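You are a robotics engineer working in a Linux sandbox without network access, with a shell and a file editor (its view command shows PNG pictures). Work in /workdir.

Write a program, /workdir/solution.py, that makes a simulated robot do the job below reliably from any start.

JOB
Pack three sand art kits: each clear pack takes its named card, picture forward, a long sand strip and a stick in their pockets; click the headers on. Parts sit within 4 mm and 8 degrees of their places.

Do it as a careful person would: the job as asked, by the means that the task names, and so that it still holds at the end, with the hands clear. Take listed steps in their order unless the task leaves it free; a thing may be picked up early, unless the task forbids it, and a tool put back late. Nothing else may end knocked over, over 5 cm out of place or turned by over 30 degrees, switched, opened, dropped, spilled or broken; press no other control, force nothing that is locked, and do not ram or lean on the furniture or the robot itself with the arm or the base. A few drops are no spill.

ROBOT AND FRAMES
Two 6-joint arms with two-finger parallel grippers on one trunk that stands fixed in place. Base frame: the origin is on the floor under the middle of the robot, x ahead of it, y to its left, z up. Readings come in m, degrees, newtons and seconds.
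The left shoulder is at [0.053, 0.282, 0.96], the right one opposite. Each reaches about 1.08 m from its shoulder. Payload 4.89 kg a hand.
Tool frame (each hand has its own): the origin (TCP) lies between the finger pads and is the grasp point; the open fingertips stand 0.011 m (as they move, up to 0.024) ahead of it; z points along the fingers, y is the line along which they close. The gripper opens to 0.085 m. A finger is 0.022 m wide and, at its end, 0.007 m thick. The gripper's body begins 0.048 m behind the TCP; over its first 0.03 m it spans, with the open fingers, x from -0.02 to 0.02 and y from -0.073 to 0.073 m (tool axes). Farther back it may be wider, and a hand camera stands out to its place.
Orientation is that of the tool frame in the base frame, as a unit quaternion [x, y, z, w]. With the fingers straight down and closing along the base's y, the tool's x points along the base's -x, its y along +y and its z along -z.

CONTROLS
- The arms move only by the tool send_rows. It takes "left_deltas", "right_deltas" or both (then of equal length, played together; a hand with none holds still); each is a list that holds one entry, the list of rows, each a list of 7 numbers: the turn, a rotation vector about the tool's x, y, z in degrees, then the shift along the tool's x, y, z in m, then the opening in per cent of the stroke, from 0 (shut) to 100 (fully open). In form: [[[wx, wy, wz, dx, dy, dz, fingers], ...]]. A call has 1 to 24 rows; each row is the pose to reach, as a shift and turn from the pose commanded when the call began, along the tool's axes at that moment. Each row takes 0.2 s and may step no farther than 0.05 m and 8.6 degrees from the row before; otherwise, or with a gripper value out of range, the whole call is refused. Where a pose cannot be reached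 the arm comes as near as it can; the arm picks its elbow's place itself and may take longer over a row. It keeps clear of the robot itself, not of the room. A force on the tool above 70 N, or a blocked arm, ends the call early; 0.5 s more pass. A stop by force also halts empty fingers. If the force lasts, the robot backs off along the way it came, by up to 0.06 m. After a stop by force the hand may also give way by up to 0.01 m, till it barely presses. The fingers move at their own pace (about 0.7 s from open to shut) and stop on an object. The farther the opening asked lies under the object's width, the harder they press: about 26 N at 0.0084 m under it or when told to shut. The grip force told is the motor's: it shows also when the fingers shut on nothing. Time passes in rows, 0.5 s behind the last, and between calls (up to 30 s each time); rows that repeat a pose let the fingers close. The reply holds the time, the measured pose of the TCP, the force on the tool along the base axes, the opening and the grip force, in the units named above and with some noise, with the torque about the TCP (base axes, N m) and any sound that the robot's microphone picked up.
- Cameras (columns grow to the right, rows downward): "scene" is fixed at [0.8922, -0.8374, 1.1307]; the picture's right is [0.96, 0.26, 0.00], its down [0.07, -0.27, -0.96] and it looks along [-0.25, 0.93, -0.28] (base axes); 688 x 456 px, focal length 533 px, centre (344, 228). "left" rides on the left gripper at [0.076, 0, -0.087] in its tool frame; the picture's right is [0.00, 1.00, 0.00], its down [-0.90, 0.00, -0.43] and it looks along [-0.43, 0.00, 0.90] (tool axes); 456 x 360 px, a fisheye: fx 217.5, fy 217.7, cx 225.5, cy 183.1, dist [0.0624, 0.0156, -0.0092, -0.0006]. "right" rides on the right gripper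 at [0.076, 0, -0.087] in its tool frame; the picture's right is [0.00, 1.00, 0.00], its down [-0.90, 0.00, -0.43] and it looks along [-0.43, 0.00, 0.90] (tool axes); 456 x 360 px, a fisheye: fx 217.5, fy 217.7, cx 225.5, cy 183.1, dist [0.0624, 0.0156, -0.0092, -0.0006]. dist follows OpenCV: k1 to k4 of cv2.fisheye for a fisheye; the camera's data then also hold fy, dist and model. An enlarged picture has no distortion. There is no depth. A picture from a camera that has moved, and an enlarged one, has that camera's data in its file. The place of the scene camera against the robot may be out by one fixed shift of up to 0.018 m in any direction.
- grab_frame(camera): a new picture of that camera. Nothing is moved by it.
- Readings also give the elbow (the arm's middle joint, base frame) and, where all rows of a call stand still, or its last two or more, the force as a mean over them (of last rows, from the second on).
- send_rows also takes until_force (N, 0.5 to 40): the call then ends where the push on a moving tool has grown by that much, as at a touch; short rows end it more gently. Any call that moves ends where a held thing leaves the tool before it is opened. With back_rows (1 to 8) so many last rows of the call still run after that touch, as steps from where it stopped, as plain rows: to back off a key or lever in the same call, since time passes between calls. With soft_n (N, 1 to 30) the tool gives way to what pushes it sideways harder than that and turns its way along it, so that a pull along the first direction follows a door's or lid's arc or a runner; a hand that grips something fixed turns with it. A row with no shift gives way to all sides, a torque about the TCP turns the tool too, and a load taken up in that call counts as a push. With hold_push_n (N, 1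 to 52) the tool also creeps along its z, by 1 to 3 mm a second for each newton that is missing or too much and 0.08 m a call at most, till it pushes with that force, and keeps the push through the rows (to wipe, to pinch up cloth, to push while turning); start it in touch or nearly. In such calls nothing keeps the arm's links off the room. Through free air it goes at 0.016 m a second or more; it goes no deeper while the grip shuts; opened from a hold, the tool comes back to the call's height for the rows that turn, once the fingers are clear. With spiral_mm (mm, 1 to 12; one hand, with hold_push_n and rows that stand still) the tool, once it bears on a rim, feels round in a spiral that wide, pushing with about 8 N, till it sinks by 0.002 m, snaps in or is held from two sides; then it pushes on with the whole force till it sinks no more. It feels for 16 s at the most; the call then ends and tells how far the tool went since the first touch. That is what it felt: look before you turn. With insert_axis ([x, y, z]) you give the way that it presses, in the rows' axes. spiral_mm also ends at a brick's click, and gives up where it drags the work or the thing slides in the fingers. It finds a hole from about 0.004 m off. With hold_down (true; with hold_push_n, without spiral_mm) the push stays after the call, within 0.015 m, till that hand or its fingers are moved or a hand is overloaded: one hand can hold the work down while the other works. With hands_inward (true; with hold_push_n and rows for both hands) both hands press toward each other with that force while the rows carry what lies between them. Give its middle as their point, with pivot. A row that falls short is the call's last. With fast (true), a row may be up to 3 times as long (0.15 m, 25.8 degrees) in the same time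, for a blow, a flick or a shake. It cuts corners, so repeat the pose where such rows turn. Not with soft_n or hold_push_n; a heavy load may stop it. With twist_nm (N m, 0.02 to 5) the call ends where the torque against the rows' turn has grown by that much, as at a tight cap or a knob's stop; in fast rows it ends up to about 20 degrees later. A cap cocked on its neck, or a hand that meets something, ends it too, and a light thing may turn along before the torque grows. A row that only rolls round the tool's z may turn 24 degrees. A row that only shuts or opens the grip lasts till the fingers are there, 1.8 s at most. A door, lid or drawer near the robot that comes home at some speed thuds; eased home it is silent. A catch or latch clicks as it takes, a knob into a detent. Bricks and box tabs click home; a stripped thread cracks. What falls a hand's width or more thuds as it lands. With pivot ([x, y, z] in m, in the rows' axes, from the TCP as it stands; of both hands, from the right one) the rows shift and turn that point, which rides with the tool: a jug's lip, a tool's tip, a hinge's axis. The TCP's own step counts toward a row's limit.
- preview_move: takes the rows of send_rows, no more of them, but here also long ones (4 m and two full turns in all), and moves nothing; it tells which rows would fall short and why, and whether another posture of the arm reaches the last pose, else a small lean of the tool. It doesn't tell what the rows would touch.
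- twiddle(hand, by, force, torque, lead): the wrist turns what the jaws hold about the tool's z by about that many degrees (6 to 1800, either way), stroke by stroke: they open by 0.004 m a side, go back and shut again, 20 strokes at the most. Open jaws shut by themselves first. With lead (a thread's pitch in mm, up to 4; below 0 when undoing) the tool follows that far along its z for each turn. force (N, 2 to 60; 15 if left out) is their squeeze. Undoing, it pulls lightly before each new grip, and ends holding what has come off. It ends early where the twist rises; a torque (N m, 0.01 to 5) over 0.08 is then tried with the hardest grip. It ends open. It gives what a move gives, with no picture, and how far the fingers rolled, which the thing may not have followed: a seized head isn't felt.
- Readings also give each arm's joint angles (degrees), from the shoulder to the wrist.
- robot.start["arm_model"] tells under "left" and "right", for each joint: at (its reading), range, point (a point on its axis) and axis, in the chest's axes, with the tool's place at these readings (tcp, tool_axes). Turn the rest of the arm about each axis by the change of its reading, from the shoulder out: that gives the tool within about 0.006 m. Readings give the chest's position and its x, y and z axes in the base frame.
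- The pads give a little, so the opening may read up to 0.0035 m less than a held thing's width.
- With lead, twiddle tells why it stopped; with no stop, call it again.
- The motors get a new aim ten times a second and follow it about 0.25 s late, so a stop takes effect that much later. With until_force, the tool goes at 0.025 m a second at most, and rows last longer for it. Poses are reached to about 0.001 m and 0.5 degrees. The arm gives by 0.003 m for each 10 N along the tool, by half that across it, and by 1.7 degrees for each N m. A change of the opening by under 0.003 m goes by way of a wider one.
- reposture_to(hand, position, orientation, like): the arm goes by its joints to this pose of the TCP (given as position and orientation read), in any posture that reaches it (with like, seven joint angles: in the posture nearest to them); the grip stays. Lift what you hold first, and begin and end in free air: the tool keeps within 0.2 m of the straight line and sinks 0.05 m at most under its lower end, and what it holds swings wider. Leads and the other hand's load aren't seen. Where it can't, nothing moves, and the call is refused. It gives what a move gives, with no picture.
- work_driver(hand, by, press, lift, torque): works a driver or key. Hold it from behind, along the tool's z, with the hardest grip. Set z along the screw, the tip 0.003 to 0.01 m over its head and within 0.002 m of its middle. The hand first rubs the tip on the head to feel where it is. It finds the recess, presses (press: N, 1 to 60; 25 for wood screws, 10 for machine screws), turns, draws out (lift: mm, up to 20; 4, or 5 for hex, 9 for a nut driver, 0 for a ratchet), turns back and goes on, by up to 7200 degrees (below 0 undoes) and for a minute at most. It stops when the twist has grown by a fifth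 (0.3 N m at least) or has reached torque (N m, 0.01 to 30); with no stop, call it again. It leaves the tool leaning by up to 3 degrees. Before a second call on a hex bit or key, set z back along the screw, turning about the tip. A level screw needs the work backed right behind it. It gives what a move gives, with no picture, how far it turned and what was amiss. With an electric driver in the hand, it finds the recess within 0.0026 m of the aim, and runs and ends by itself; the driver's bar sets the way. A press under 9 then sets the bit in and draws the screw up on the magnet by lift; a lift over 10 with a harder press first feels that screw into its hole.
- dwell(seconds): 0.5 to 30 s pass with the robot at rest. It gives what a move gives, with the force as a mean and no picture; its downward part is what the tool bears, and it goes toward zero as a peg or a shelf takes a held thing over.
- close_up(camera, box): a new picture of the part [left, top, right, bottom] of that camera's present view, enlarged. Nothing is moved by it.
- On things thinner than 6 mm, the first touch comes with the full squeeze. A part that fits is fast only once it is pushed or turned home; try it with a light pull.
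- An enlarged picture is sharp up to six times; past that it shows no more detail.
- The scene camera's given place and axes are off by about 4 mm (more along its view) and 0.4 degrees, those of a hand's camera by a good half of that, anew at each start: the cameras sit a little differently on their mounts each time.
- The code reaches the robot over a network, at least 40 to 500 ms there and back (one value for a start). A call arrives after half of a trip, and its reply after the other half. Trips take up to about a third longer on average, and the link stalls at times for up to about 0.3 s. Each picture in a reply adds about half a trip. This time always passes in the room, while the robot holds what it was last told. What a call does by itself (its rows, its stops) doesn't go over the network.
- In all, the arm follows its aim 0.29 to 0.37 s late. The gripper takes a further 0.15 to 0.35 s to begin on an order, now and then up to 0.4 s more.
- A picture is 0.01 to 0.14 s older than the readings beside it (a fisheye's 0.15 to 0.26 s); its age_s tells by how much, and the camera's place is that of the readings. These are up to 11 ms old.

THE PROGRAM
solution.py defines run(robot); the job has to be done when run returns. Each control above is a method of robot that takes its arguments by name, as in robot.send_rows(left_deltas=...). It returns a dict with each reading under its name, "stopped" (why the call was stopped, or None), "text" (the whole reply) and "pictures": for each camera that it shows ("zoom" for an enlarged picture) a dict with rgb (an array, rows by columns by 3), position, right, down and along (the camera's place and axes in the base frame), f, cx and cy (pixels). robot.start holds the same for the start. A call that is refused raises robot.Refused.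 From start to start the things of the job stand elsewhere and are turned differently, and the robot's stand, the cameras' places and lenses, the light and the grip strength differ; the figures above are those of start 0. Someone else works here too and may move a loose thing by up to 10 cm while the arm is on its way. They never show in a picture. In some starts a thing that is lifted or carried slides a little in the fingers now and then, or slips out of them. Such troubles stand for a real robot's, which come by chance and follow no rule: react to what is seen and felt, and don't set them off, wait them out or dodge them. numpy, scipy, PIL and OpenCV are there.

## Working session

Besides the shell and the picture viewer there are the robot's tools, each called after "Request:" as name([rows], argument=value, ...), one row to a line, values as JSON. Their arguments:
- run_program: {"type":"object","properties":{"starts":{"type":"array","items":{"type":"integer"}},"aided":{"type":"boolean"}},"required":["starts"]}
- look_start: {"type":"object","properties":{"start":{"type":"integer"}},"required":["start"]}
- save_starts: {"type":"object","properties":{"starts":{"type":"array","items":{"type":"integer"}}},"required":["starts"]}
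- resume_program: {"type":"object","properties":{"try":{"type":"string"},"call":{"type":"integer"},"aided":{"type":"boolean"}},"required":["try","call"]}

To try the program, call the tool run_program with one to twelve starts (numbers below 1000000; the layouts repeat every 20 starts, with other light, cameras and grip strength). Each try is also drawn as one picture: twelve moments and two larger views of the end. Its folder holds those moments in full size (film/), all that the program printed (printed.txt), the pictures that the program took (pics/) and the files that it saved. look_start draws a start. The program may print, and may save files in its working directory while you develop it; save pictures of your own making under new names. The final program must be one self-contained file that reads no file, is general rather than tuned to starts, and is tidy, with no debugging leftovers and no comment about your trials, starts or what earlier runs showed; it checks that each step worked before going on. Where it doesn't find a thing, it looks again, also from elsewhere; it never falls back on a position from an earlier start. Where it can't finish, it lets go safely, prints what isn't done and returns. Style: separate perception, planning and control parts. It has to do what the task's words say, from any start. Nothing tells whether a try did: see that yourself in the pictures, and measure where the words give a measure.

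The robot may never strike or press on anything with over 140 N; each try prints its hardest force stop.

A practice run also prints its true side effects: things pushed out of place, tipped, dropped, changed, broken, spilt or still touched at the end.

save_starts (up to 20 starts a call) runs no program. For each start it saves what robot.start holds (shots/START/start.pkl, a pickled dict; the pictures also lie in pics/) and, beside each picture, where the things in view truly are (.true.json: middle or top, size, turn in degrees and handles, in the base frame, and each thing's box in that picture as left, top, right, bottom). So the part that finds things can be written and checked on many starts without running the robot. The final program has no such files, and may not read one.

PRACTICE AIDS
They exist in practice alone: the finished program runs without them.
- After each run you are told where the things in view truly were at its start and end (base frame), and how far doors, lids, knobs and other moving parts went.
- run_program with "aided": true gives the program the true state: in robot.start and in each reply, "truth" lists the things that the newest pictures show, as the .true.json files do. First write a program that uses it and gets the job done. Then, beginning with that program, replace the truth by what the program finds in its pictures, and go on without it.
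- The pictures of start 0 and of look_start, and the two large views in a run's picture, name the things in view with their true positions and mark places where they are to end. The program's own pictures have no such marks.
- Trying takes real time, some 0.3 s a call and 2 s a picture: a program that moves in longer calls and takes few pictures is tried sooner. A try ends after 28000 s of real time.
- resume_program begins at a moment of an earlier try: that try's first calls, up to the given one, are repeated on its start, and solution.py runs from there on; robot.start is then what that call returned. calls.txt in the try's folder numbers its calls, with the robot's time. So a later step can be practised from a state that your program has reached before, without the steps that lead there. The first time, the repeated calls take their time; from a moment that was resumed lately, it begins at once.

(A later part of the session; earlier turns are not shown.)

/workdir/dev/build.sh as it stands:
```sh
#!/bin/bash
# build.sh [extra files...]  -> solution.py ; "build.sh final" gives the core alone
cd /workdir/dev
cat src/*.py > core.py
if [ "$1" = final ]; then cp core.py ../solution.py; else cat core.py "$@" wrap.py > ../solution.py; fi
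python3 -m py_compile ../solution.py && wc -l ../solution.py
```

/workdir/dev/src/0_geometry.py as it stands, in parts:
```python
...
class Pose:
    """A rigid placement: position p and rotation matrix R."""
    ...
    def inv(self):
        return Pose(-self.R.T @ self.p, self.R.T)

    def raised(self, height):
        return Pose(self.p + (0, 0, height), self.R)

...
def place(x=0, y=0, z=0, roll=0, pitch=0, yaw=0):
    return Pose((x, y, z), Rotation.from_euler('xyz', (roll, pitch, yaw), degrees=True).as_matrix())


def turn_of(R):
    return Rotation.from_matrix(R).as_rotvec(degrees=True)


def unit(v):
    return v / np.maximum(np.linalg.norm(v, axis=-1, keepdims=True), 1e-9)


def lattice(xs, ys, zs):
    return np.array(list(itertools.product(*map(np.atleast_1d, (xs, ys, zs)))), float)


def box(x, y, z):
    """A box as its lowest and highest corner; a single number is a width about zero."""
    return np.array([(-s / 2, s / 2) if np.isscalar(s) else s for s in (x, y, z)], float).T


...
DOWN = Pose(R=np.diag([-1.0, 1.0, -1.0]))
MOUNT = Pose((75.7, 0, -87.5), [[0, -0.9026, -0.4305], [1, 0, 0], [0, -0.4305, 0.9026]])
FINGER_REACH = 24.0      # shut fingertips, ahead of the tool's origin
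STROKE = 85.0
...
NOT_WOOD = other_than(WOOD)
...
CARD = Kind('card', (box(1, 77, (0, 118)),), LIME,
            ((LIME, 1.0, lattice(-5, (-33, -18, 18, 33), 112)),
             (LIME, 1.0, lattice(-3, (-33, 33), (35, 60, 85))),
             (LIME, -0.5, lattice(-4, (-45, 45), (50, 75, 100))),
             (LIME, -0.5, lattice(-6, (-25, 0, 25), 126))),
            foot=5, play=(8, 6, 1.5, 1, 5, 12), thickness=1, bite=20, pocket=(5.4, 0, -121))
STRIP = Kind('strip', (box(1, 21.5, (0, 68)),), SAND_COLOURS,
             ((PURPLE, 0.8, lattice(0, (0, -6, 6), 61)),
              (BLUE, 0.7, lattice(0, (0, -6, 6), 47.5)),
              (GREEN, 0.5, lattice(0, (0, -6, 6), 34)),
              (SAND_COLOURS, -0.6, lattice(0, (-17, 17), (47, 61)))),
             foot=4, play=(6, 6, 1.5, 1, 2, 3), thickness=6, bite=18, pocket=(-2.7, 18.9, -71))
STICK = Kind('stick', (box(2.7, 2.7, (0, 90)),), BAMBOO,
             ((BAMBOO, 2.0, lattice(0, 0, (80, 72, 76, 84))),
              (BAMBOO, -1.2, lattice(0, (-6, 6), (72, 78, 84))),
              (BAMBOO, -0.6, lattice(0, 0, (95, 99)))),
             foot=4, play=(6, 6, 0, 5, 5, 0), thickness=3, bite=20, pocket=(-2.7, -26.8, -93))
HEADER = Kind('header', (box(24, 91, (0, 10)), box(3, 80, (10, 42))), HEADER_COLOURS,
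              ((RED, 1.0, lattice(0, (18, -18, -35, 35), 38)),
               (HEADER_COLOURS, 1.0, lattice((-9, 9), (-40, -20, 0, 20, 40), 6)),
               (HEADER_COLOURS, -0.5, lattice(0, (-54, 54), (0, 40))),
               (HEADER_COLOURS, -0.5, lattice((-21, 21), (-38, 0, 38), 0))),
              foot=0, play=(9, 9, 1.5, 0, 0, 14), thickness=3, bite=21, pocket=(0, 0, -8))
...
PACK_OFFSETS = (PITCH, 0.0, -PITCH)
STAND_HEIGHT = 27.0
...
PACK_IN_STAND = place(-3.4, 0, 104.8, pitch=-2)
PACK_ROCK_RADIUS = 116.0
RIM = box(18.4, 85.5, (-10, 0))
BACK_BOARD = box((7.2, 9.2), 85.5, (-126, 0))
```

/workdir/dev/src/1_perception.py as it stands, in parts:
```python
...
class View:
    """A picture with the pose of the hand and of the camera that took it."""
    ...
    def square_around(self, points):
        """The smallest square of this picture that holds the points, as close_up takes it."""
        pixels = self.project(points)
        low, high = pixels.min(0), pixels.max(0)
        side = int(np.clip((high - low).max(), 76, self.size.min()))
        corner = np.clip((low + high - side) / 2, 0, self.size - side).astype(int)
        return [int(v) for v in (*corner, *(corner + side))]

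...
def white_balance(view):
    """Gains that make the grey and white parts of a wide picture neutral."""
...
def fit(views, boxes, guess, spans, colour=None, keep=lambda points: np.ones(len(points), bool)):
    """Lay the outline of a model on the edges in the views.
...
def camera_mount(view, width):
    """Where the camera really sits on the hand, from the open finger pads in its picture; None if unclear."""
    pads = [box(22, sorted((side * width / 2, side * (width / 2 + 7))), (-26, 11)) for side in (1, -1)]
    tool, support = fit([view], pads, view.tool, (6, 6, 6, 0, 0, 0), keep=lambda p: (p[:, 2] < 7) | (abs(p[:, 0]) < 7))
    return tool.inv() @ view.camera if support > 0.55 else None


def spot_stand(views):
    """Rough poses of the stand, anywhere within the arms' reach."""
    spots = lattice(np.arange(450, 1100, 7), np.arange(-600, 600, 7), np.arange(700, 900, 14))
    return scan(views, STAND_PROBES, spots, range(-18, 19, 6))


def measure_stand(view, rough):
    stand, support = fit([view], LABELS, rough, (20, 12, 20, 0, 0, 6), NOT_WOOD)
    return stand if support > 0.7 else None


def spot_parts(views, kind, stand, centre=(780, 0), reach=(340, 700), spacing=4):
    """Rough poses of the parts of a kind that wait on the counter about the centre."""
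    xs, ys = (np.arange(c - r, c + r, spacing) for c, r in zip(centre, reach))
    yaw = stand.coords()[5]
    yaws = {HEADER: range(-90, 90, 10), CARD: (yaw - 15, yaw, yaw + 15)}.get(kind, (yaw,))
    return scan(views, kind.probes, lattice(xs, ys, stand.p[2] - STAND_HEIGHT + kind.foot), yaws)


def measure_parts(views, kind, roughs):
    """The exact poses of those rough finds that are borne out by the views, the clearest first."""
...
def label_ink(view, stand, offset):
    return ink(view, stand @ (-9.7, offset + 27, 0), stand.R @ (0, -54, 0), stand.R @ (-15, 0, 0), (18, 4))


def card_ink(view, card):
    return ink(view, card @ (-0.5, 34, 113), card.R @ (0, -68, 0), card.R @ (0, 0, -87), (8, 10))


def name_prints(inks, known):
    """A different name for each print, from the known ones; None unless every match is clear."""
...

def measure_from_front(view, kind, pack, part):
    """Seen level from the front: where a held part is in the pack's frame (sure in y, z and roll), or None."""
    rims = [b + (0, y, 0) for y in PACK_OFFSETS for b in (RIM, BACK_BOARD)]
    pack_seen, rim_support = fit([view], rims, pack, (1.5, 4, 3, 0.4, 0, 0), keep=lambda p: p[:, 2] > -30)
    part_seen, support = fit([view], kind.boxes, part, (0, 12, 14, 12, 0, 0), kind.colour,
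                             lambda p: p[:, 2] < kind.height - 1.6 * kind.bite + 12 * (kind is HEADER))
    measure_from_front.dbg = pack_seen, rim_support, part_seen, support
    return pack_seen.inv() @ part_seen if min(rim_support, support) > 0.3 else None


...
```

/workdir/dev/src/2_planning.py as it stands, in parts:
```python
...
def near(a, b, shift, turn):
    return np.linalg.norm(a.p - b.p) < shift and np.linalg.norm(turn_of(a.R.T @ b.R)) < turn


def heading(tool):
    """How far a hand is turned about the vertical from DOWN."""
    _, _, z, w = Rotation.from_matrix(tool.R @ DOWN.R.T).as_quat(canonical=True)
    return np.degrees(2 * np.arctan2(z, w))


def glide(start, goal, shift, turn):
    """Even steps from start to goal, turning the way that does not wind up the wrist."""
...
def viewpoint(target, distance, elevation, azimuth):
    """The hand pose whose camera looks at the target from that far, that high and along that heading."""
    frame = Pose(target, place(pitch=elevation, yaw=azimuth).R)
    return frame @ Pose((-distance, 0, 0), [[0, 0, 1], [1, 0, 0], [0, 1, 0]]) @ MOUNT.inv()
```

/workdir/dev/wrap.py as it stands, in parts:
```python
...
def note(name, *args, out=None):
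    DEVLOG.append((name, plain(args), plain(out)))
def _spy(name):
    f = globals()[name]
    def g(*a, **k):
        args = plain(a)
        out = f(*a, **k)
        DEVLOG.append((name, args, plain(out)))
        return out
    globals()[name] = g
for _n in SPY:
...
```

```bash
cd /workdir; cat >> dev/src/0_geometry.py <<'E'

# How much ink (0 to 9) each cell of a coarse grid holds, on the stand's labels and on the cards.
LABEL_PRINTS = {
    'fish': '113543525452514311004611828432937400004842822283927400002400525552504200',
    'car': '111455215414654111002801117716529000002902267856675000000466261154216100',
    'deer': '164515543555346551290468531753164291290568421742166750176516664565442161'}
CARD_PRINTS = {
    'fish': '00000000000021001457651036657770411555405435955564344384467684000146843024637552',
    'car': '00004200000495100005487101634664274515605649332055664700363406300363366322265784',
    'deer': '00000033001000121550000095500000774554564155386300354643003546430026286312795456'}
E
python3 - <<'E'
f='/workdir/dev/src/1_perception.py'; s=open(f).read()
a=s.index('def measure_from_front(')
s=s[:a]+'''def measure_pack(view, pack):
    """From above: the pack's place across its slot, by the white back boards' top edge; None if unclear."""
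    boards = [BACK_BOARD + (0, y, 0) for y in PACK_OFFSETS]
    seen, support = fit([view], boards, pack, (10, 0, 0, 0, 0, 0.6), NOT_WOOD,
                        lambda p: (p[:, 2] == 0) & (p[:, 0] == BACK_BOARD[1, 0]))
    measure_pack.dbg = seen, support
    return seen if support > 0.15 else None


def measure_across(view, kind, part):
    """From the holding hand: a held part's pose, put right in the direction in which the fingers close."""
    spans = {HEADER: (2, 0, 0, 0, 0, 1.5), CARD: (1.5, 0, 0, 0, 1, 0)}.get(kind, (1.5, 0, 0, 0, 0, 0))
    seen, support = fit([view], kind.boxes, part, spans, kind.colour, lambda p: p[:, 2] < 0.55 * kind.height)
    measure_across.dbg = seen, support
    return seen if support > 0.2 else part


def measure_rim(view, pack):
    """From the front: the pack's place along its slot and its height; None if unclear."""
    rims = [b + (0, y, 0) for y in PACK_OFFSETS for b in (RIM, BACK_BOARD)]
    seen, support = fit([view], rims, pack, (1.5, 4, 3, 0.3, 0, 0), keep=lambda p: p[:, 2] > -30)
    measure_rim.dbg = seen, support
    return seen if support > 0.3 else None


def measure_along(view, kind, part):
    """From the front: a held part's pose, put right in the plane of the finger pads; None if it is not there."""
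    seen, support = fit([view], kind.boxes, part, (0, 12, 14, 12, 0, 0), kind.colour,
                        lambda p: p[:, 2] < kind.height - kind.bite - 6)
    measure_along.dbg = seen, support
    return seen if support > 0.3 else None
'''
open(f,'w').write(s)
E
cat >> dev/src/2_planning.py <<'E'


def overviews(sign):
    """Hand poses for a wide look over the counter, the usual one first."""
    return [viewpoint((x, sign * y, 760), *how, sign * azimuth) for x, y, how, azimuth in (
        (950, 230, (630, 44), 0), (860, 100, (440, 68), -45), (860, 420, (480, 60), 10), (850, -80, (440, 66), -65))]


def parking(sign):
    return viewpoint((830, 400 * sign, 760), 540, 52, 0)


def within_reach(tool, sign):
    """Whether an arm can hold its hand there with some stretch and some wrist turn to spare."""
    wrist = tool.p - 242 * tool.R[:, 2] - (60, 420 * sign, 960)
    bearing = np.degrees(np.arctan2(wrist[1], wrist[0]) + sign * np.arcsin(127 / np.hypot(*wrist[:2])))
    ahead, aside, _ = place(yaw=bearing).R.T
    link = unit(np.cross(tool.R[:, 2], aside))
    forearm_end = wrist - 100 * link * np.sign(link @ ahead)
    return np.hypot(forearm_end @ ahead, forearm_end[2]) < 800 and abs(bearing - heading(tool)) < 160


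# The nearly shut hand as balls in its own frame: x, y, z, radius.
HAND = np.array([(x, s * y, z, r) for s in (1, -1) for x, y, z, r in (
    (6, 13, 17, 6), (-6, 13, 17, 6), (0, 16, 0, 12), (0, 20, -20, 14), (0, 35, -42, 18), (0, 42, -62, 21),
    (0, 15, -80, 36), (0, 0, -115, 44), (0, 0, -160, 48), (0, 0, -205, 52), (0, 0, -245, 62),
    (50, 0, -108, 24), (78, 8, -96, 22))])


def clearance(balls, obstacles):
    """The least gap between balls (x, y, z, radius) and obstacles (pose, box)."""
    gaps = []
    for pose, corners in obstacles:
        local = pose.inv() @ balls[:, :3]
        gaps.append(np.min(np.linalg.norm(local - np.clip(local, *corners), axis=1) - balls[:, 3]))
    return min(gaps, default=np.inf)


def hand_balls(tools):
    return np.concatenate([np.c_[tool @ HAND[:, :3], HAND[:, 3]] for tool in tools])


def pocket_pose(pack, kind, index, height, across=0.0, along=0.0):
    """The pose of a part that stands in line with its pocket, its foot that high over the rim."""
    return pack @ place(kind.pocket[0] + across, kind.pocket[1] + PACK_OFFSETS[index] + along, height)


def waiting_pose(pack, kind, index):
    """Where a part is held to be measured: over the rim's front, so that the back boards show behind it."""
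    return pocket_pose(pack, kind, index, 25, -13 - kind.pocket[0])


def front_viewpoint(pack, index):
    return viewpoint(pack @ (0, PACK_OFFSETS[index], -7), 225, 0, pack.coords()[5])


def with_lean(pack, stand):
    """The pack's pose with the lean that goes with the place of its rim."""
    coords = (stand.inv() @ pack).coords()
    rocked = np.degrees((coords[0] - PACK_IN_STAND.p[0]) / PACK_ROCK_RADIUS)
    coords[4] = np.clip(PACK_IN_STAND.coords()[4] + rocked, -2, 2)
    return stand @ place(*coords)


@dataclass
class Pick:
    hold: Pose          # the hand in the part's frame
    grasp: Pose
    hover: Pose
    way: tuple          # hand poses up to the height at which the part is carried
    cost: float


def plan_pick(kind, part, sign, goals, carry_height, obstacles):
    """The simplest grasp that takes a part from where it waits and can hold it at the goals; None if none."""
    choices = itertools.product((0,), range(0, 41, 5), (0,), (0,), (0, 50))
    if kind is HEADER:
        choices = itertools.product((0, 180), range(-25, 41, 5), (0, 14, -14, 27, -27), (0, 15, -15), (0, 50, 100))
    else:
        part = part @ place(z=10, pitch=-part.coords()[4]) @ place(z=-10)     # upright in its slot

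    def cost(choice):
        _, tilt, offset, lean, retreat = choice
        return abs(tilt - 5) + 1.5 * abs(offset) + 4 * abs(lean) + 0.2 * retreat

    for choice in sorted(choices, key=cost):
        flip, tilt, offset, lean, retreat = choice
        tips = place(0, offset, kind.height - kind.bite)
        fingers = place(roll=-sign * tilt) @ place(yaw=-90 * sign) @ DOWN @ place(z=-FINGER_REACH)
        hold, grasp = tips @ fingers, part @ place(yaw=flip) @ tips @ place(pitch=lean) @ fingers
        lift = grasp.raised(50)
        homeward = unit(np.array((60, 420 * sign, grasp.p[2])) - grasp.p)
        top = Pose(grasp.p + retreat * homeward, grasp.R).raised(carry_height - part.p[2])
        if not all(within_reach(tool, sign) for tool in (grasp, lift, top, *(goal @ hold for goal in goals))):
            continue
        tools = [grasp, *glide(grasp, lift, 25, 5), *glide(lift, top, 25, 5)]
        feet = np.concatenate([tool @ hold.inv() @ lattice(0, (-36, 0, 36), 12) for tool in tools[2:]])
        if min(clearance(hand_balls(tools), obstacles), clearance(np.c_[feet, np.full(len(feet), 10)], obstacles)) > 3:
            return Pick(hold, grasp, grasp.raised(kind.bite + 20), (lift, top), cost(choice))
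    return None
E
cat > dev/src/3_control.py <<'E'


# ======================================================================================
# Control
# ======================================================================================


class Stuck(Exception):
    """A step cannot be finished."""


class Dropped(Exception):
    """The part is no longer between the fingers."""


class Arm:
    """One arm with its gripper and its camera."""

    ROW_SHIFT, ROW_TURN, ROWS = 40.0, 7.0, 22

    def __init__(self, robot, side):
        self.robot, self.side = robot, side
        self.sign = 1 if side == 'left' else -1
        self.opening = STROKE
        self.mount, self.balance = MOUNT, np.ones(3)
        self.read(robot.start)

    def read(self, reply):
        turn = Rotation.from_quat(reply[self.side + '_orientation']).as_matrix()
        self.pose = Pose(np.array(reply[self.side + '_position']) * 1000, turn)
        self.width = reply[self.side + '_gripper_width'] * 1000
        self.force = np.array(reply[self.side + '_wrist_force'])
        self.stopped = reply['stopped']
        self.snapped = 'snap' in reply['text']

    def send(self, steps, **options):
        """Play poses that are given in the hand's own frame."""
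        rows = [[*map(float, turn_of(s.R)), *map(float, s.p / 1000), 100 * self.opening / STROKE] for s in steps]
        self.read(self.robot.send_rows(**{self.side + '_deltas': [rows]}, **options))

    def move(self, *goals, pace=ROW_SHIFT):
        """Go through the goals in straight lines. Tells whether the last one was reached."""
        path = []
        for start, goal in zip((self.pose,) + goals, goals):
            path += glide(start, goal, pace, self.ROW_TURN) + [goal]
        while path:
            rows, path = path[:self.ROWS], path[self.ROWS:]
            self.send([self.pose.inv() @ row for row in rows + rows[-1:]])
            if self.stopped or not near(self.pose, rows[-1], 7, 1.4):
                return False
        return True

    def settle(self, goal, tip=Pose(), tolerance=0.3):
        """Creep up on a pose until a point that rides with the hand is in place."""
        for _ in range(5):
            miss = (self.pose @ tip).p - (goal @ tip).p
            if np.all(np.abs(miss) < (tolerance, tolerance, 1.0)) and near(self.pose, goal, 2, 0.3):
                return
            step = self.pose.inv() @ goal
            if not near(step, Pose(), 8, 3):
                return
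            self.send([place(*(0.8 * step.coords()))] * 2)

    def press(self, shift, force, pace):
        """Move straight by the shift, but stop at a touch. Tells whether the way was free."""
        count = int(np.clip(np.ceil(np.linalg.norm(shift) / pace), 1, self.ROWS))
        self.send([Pose(self.pose.R.T @ shift * k / count) for k in range(1, count + 1)], until_force=force)
        return not self.stopped

    def grip(self, opening):
        self.opening = opening
        self.send([Pose()] * 2)

    def holds(self, kind):
        """Whether a thing as thick as the part is between the shut fingers."""
        widths = [self.width]
        while len(widths) < 5 and not 0.75 * kind.thickness < np.mean(widths) < kind.thickness + 2:
            self.read(self.robot.dwell(seconds=0.5))
            widths = widths[len(widths) == 1 and abs(widths[0] - self.width) > 1:] + [self.width]
        return 0.5 * kind.thickness < np.mean(widths) < kind.thickness + 2.5

    def view(self, picture):
        axes = np.c_[picture['right'], picture['down'], picture['along']]
        tool = Pose(self.pose.p, Rotation.from_matrix(axes @ MOUNT.R.T).as_matrix())
        return View(picture, tool, self.mount, self.balance)

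    def look(self):
        return self.view(self.robot.grab_frame(camera=self.side)['pictures'][self.side])

    def look_at(self, points):
        """An enlarged picture that takes in the points."""
        lens = View(self.robot.start['pictures'][self.side], self.pose, self.mount, self.balance)
        return self.view(self.robot.close_up(camera=self.side, box=lens.square_around(points))['pictures']['zoom'])


class Packer:
    """The job, step by step. One hand carries a part while the other watches the pack from the front."""

    NUDGES = ((0, 0), (0, 0), (1.2, 0), (-1.2, 0), (0, 1.2), (0, -1.2), (2.3, 0), (-2.3, 0))

    def __init__(self, robot):
        self.left, self.right = Arm(robot, 'left'), Arm(robot, 'right')
        self.stand = self.pack = self.names = None
        self.waiting = {}       # kind -> the parts last seen waiting: {name or number: pose}
        self.rack = None        # the middle of the strips' block
        self.done = set()       # (kind, index of the pack)

    # ---------------------------------------------------------------------- getting about

    def travel(self, arm, goal):
        """Go to a pose by a way that passes over everything on the counter."""
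        height = self.stand.p[2] + 185 if self.stand else 0
        corners = [pose.raised(height - pose.p[2]) for pose in (arm.pose, goal) if pose.p[2] < height - 10]
        return arm.move(*corners, goal)

    def park(self, arm):
        arm.opening = STROKE
        if not near(arm.pose, parking(arm.sign), 10, 3):
            self.travel(arm, parking(arm.sign))

    def other(self, arm):
        return self.left if arm is self.right else self.right

    # ---------------------------------------------------------------------- looking

    def find_stand(self):
        """Find the stand, read its labels and check both cameras against their own fingers."""
        arms = self.left, self.right
        for turn in range(len(overviews(1))):
            views = []
            for arm in arms:
                self.travel(arm, overviews(arm.sign)[turn])
                if turn == 0:
                    arm.balance = white_balance(arm.look())
                views.append(arm.look())
                self.park(arm)
            for rough in spot_stand(views)[:2]:
                sights = [self.inspect_stand(arm, rough) for arm in arms]
                if all(sights) and sights[0][1] == sights[1][1]:
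                    self.stand = place(*np.mean([stand.coords() for stand, _ in sights], axis=0))
                    self.pack, self.names = self.stand @ PACK_IN_STAND, sights[0][1]
                    return
        raise Stuck('the stand with its three labels was not found')

    def inspect_stand(self, arm, rough):
        sight = None
        for elevation in (55, 68, 42):
            self.travel(arm, viewpoint(rough @ (-20, 0, 0), 340, elevation, rough.coords()[5]))
            mount = camera_mount(arm.look_at(arm.pose @ lattice((-14, 14), (-56, 56), (-28, 14))), arm.width)
            arm.mount = mount or arm.mount
            view = arm.look_at(rough @ lattice((-35, 0), (-150, 150), (-25, 0)))
            stand = measure_stand(view, rough)
            names = stand and name_prints([label_ink(view, stand, y) for y in PACK_OFFSETS], LABEL_PRINTS)
            sight = (stand, names) if names else sight
            if mount and names:
                break
        self.park(arm)
        return sight

    def survey(self, arm, kind, turn):
        """Look for the waiting parts of a kind; each turn looks from somewhere else."""
        count = 3 - sum(k is kind for k, _ in self.done)
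        arm.opening = STROKE
        if kind is STICK and turn % 2 == 0:
            return self.inspect_rack(arm, kind, self.rack, turn, count)
        self.travel(arm, overviews(arm.sign)[turn % 4])
        roughs = spot_parts([arm.look()], kind, self.stand)[:count + 1]
        if kind is HEADER:
            close = (arm.look_at(rough @ lattice((-30, 30), (-60, 60), (0, 50))) for rough in roughs)
            found = (measure_parts([view], kind, [rough]) for view, rough in zip(close, roughs))
            return dict(enumerate(itertools.islice(itertools.chain.from_iterable(found), count)))
        if not roughs:
            return {}
        group = [rough.p for rough in roughs[:count] if np.linalg.norm(rough.p - roughs[0].p) < 250]
        return self.inspect_rack(arm, kind, np.mean(group, axis=0), turn, count)

    def inspect_rack(self, arm, kind, centre, turn, count):
        """Measure the cards, strips or sticks that stand about the centre from two sides."""
        distance, elevation, azimuths, half = (330, 28, (15, 45), 135) if kind is CARD else (280, 25, (-35, 30), 100)
        target = centre + (0, 0, 0.6 * kind.height)
        views = []
        for azimuth in azimuths:
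            self.travel(arm, viewpoint(target, distance, elevation + 4 * (turn % 4), azimuth + self.stand.coords()[5]))
            views.append(arm.look_at(target + lattice((-0.6 * half, 0.6 * half), (-0.8 * half, 0.8 * half), (-40, 40))))
        roughs = spot_parts(views, kind, self.stand, centre[:2], (150, 150), 1.5 if kind is STICK else 3)
        parts = measure_parts(views, kind, roughs)[:count]
        if kind is CARD:
            names = name_prints([unit(sum(card_ink(view, card) for view in views)) for card in parts], CARD_PRINTS)
            return dict(zip(names or (), parts))
        if kind is STRIP and len(parts) == 3:
            self.rack = np.mean([part.p for part in parts], axis=0) + self.stand.R @ (0, -30, 0)
        return dict(enumerate(parts))

    # ---------------------------------------------------------------------- fetching

    def obstacles(self, kind, key):
        things = [(self.stand, box(3000, 3000, (-127, -STAND_HEIGHT)))]
        if kind is HEADER:
            things += [(self.stand, box((-29, 34), 322, (-STAND_HEIGHT, 0))), (self.pack, box(22, 282, (-126, 0)))]
            things += [(pocket_pose(self.pack, k, i, -8), b) for k, i in self.done if k is HEADER for b in k.boxes]
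            things += [(pose, b) for other, pose in self.waiting[kind].items() if other != key for b in kind.boxes]
        return things

    def plan(self, arm, kind, index, key):
        goals = [waiting_pose(self.pack, kind, index), pocket_pose(self.pack, kind, index, 0)]
        height = self.pack.p[2] + 25 + 25 * any(k is HEADER for k, _ in self.done)
        return plan_pick(kind, self.waiting[kind][key], arm.sign, goals, height, self.obstacles(kind, key))

    def choose(self, arm, kind, index):
        """The waiting part that suits the pack best, with the way to pick it."""
        keys = [key for key in self.waiting.get(kind, ()) if kind is not CARD or key == self.names[index]]
        picks = [(key, pick) for key in keys if (pick := self.plan(arm, kind, index, key))]
        return min(picks, key=lambda item: item[1].cost + item[1].grasp.p[0] / 100, default=(None, None))

    def fetch(self, arm, kind, index, key, pick):
        """Take the part up. Gives the pick as it was made, or None if the hand came up empty."""
        arm.opening = 20 if kind is HEADER else kind.thickness + 22
        if not (self.travel(arm, pick.way[-1]) and arm.move(*pick.way[-2::-1], pick.hover)):
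            return None
        if kind is HEADER:
            pick = self.confirm_header(arm, index, key, pick)
            if not pick:
                return None
        arm.settle(pick.hover, tolerance=0.6)
        if arm.press(pick.grasp.p - pick.hover.p, force=6, pace=6):
            arm.grip(0)
            if arm.holds(kind):
                arm.move(pick.way[0], pace=10)
                return pick
            arm.grip(kind.thickness + 17)
        arm.move(pick.way[0], pace=15)
        return None

    def confirm_header(self, arm, index, key, pick):
        """Headers stand loose: see from close by that this one is still where the pick expects it."""
        for _ in range(3):
            expected = self.waiting[HEADER][key]
            view = arm.look_at(expected @ lattice((-35, 35), (-60, 60), (0, 45)))
            found = measure_parts([view], HEADER, [expected])
            if not found:
                break
            self.waiting[HEADER][key] = found[0]
            better = self.plan(arm, HEADER, index, key)
            if not better or not near(better.hover, pick.hover, 30, 30):
                break
            pick = better
            arm.move(pick.hover)
            if near(found[0], expected, 5, 4):
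                return pick
        arm.move(*pick.way)
        return None

    # ---------------------------------------------------------------------- inserting

    def carry(self, arm, kind, *goals, **options):
        reached = arm.move(*goals, **options)
        if not arm.holds(kind):
            raise Dropped
        return reached

    def sight_along(self, arm, kind, index, held):
        """The part's pose in the hand as the watching hand sees it against the rim, or None."""
        watcher = self.other(arm)
        view = watcher.look_at(self.pack @ (lattice(0, (-62, 62), (-32, 88)) + (0, PACK_OFFSETS[index], 0)))
        rim = measure_rim(view, self.pack)
        part = rim and measure_along(view, kind, rim @ self.pack.inv() @ arm.pose @ held)
        return part and arm.pose.inv() @ self.pack @ rim.inv() @ part

    def line_up(self, arm, kind, index, held, nudge):
        """Measure pack and part and bring the part's foot just over its pocket. Gives its pose in the hand, or None."""
        self.carry(arm, kind, waiting_pose(self.pack, kind, index) @ held.inv())
        self.travel(self.other(arm), front_viewpoint(self.pack, index))
        edge = self.pack @ lattice(9, PACK_OFFSETS[index] + arm.sign * np.array((95, -45)), 0)
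        above = arm.look_at(np.r_[edge, arm.pose @ held @ lattice((-20, 20), 0, (0, 0.5 * kind.height))])
        pack = measure_pack(above, self.pack)
        if not pack:
            return None
        self.pack = with_lean(pack, self.stand)
        held = self.sight_along(arm, kind, index, held)
        if not held:
            return None
        held = above.tool.inv() @ measure_across(above, kind, above.tool @ held)
        goal = pocket_pose(self.pack, kind, index, 4, *nudge)
        self.carry(arm, kind, goal @ held.inv(), pace=10)
        for _ in range(3):
            arm.settle(goal @ held.inv(), held)
            held = self.sight_along(arm, kind, index, held)
            if not held:
                return None
            _, along, height, roll, _, _ = (goal.inv() @ arm.pose @ held).coords()
            say('  miss', (goal.inv() @ arm.pose @ held).coords())
            if abs(along) < 0.45 and abs(height) < 1.5 and abs(roll) < 0.8:
                break
        return held

    def depth(self, arm, held):
        return -(self.pack.inv() @ arm.pose @ held).p[2]

    def sink(self, arm, kind, held, depth, force, pace):
        """Lower the part along the pack until its foot is that deep or it meets that force."""
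        free = arm.press(self.pack.R @ (0, 0, self.depth(arm, held) - depth), force, pace)
        snapped = arm.snapped
        say('  sink', round(depth, 1), round(self.depth(arm, held), 1), arm.force, snapped)
        if not arm.holds(kind):
            raise Dropped
        return snapped if kind is HEADER else free

    def insert(self, arm, kind, index, held):
        """Put the held part into its pocket, or click the header on. Tells whether that worked."""
        for nudge in self.NUDGES:
            seen = self.line_up(arm, kind, index, held, nudge)
            if not seen:
                continue
            held = seen
            if kind is HEADER:
                seated = self.sink(arm, kind, held, 11, force=8, pace=1.5)
                if not seated and self.depth(arm, held) > 3:
                    seated = self.sink(arm, kind, held, 16, force=20, pace=1.0)
            else:
                fingertips = (held.inv() @ lattice((-11, 11), 0, FINGER_REACH))[:, 2].min()
                self.sink(arm, kind, held, 9, force=3, pace=1.5)
                seated = self.depth(arm, held) > 4
                if seated:
                    self.sink(arm, kind, held, fingertips - 4, force=6, pace=4)
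                    seated = self.depth(arm, held) > fingertips - 12
            if seated:
                return True
            self.carry(arm, kind, Pose(arm.pose.p + self.pack.R @ (0, 0, self.depth(arm, held) + 8), arm.pose.R), pace=8)
        return False

    def let_go(self, arm, kind):
        arm.grip(kind.thickness + 17)
        arm.move(Pose(arm.pose.p + self.pack.R @ (0, 0, 50), arm.pose.R), pace=15)

    def put_back(self, arm, kind, pick):
        self.park(self.other(arm))
        arm.move(*pick.way[::-1])
        arm.press(pick.grasp.p - arm.pose.p, force=4, pace=3)
        self.let_go(arm, kind)

    def seated(self, arm, kind, index):
        view = self.other(arm).look_at(self.pack @ (lattice(0, (-62, 62), (-105, 45)) + (0, PACK_OFFSETS[index], 0)))
        note('seated', view, kind, self.pack, index)
        return True

    # ---------------------------------------------------------------------- the job

    def pack_part(self, kind, index):
        """Bring one part into one pack; where it is missed or lost, look for it again."""
        arm = self.left if kind is CARD else self.right
        looks = 0
        for _ in range(10):
            self.park(self.other(arm))
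            key, pick = self.choose(arm, kind, index)
            if not pick:
                self.waiting[kind] = self.survey(arm, kind, looks)
                looks += 1
                continue
            say(kind.name, index, 'cost', round(pick.cost))
            pick = self.fetch(arm, kind, index, key, pick)
            try:
                if not pick or not arm.holds(kind):
                    raise Dropped
                self.carry(arm, kind, *pick.way[1:])
                if self.insert(arm, kind, index, pick.hold.inv()):
                    self.let_go(arm, kind)
                    if self.seated(arm, kind, index):
                        del self.waiting[kind][key]
                        return
                else:
                    self.put_back(arm, kind, pick)
            except Dropped:
                say('  dropped')
            self.waiting[kind], looks = {}, 0
        raise Stuck(f'the {kind.name} for the {self.names[index]} pack could not be put in place')

    def work(self):
        self.find_stand()
        for kind in (CARD, STRIP, STICK, HEADER):
            for index in range(3):
                self.pack_part(kind, index)
                self.done.add((kind, index))
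        self.park(self.left)
        self.park(self.right)


def run(robot):
    packer = Packer(robot)
    try:
        packer.work()
    except Stuck as trouble:
        print(trouble)
E
cat > dev/spy.py <<'E'

SPY = ['camera_mount', 'spot_stand', 'measure_stand', 'spot_parts', 'measure_parts', 'measure_pack', 'measure_across', 'measure_rim', 'measure_along', 'name_prints']
SAID = []
def say(*a):
    SAID.append(' '.join(str(np.round(x, 1)) if isinstance(x, np.ndarray) else str(x) for x in a))
    open('said.txt', 'w').write('\n'.join(SAID) + '\n')
_read = Arm.read
def _read2(self, reply):
    _read(self, reply)
    extra = [l for l in reply['text'].split('\n') if l.strip() and not l.startswith(('left_', 'right_', 'chest', 'clock'))]
    if extra and reply['clock']: say('    !', self.side, reply['clock'], self.pose.p, round(self.width, 1), ' | '.join(extra)[:200])
Arm.read = _read2
_move = Arm.move
def _move2(self, *g, **k):
    ok = _move(self, *g, **k)
    if not ok: say('    short', self.side, self.pose.coords(), g[-1].coords())
    return ok
Arm.move = _move2
_grip = Arm.grip
def _grip2(self, o):
    _grip(self, o)
    if o == 0: say('  grip', round(self.width, 1), self.force)
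Arm.grip = _grip2
E
cat > dev/only_first.py <<'E'

def _work(self):
    self.find_stand()
    for kind, index in ((CARD, 0), (CARD, 2), (STRIP, 0), (STICK, 0), (HEADER, 0)):
        self.pack_part(kind, index)
        self.done.add((kind, index))
Packer.work = _work
Packer.NUDGES = Packer.NUDGES[1:5]
E
sed -i 's/^    globals()\[name\] = g$/    globals()[name] = g/' dev/wrap.py; dev/build.sh spy.py only_first.py
```

```text
1059 ../solution.py
```

Request:
run_program(starts=[1])

```text
start 1: the program ran to its end; ended at 390 s after 192 calls; force stops 0; side effects: none; picture: runs/013_start1/film.png
truly, at the start (base frame, m): fish card middle [0.709, 0.42, 0.824], turned -90.0 degrees; car card middle [0.765, 0.342, 0.824], turned -90.0 degrees; deer card middle [0.653, 0.498, 0.824], turned -90.0 degrees; long sand strip middle [0.652, -0.095, 0.798], turned -90.0 degrees; long bamboo stick middle [0.654, -0.139, 0.809], turned -90.0 degrees; long sand strip middle [0.712, -0.095, 0.798], turned -90.0 degrees; long bamboo stick middle [0.714, -0.139, 0.809], turned -90.0 degrees; long sand strip middle [0.772, -0.095, 0.798], turned -90.0 degrees; long bamboo stick middle [0.774, -0.139, 0.809], turned -90.0 degrees; red header middle [0.709, -0.244, 0.781], turned -24.0 degrees; red header middle [0.803, -0.346, 0.781], turned -48.0 degrees; red header middle [0.833, -0.208, 0.781], turned 83.0 degrees; clear triple pack middle [0.706, 0.115, 0.829], turned -90.0 degrees
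truly, at the end (base frame, m): fish card middle [0.71, 0.211, 0.83], turned -90.0 degrees; car card middle [0.765, 0.342, 0.824], turned -90.0 degrees; deer card middle [0.71, 0.018, 0.83], turned -90.0 degrees; long sand strip middle [0.7, 0.231, 0.855], turned -90.0 degrees; long bamboo stick middle [0.701, 0.185, 0.844], turned -67.0 degrees; long sand strip middle [0.712, -0.095, 0.798], turned -90.0 degrees; long bamboo stick middle [0.714, -0.139, 0.809], turned -90.0 degrees; long sand strip middle [0.772, -0.095, 0.798], turned -90.0 degrees; long bamboo stick middle [0.774, -0.139, 0.809], turned -90.0 degrees; red header middle [0.709, -0.244, 0.781], turned -24.0 degrees; red header middle [0.702, 0.212, 0.905], turned -90.0 degrees; red header middle [0.833, -0.208, 0.781], turned 83.0 degrees; clear triple pack middle [0.705, 0.115, 0.829], turned -90.0 degrees; small usb plug middle [0.796, 0.077, 0.763], turned -30.0 degrees; usb lead middle [0.903, 0.133, 0.762]; large usb plug middle [0.905, 0.304, 0.763], turned -90.0 degrees
```

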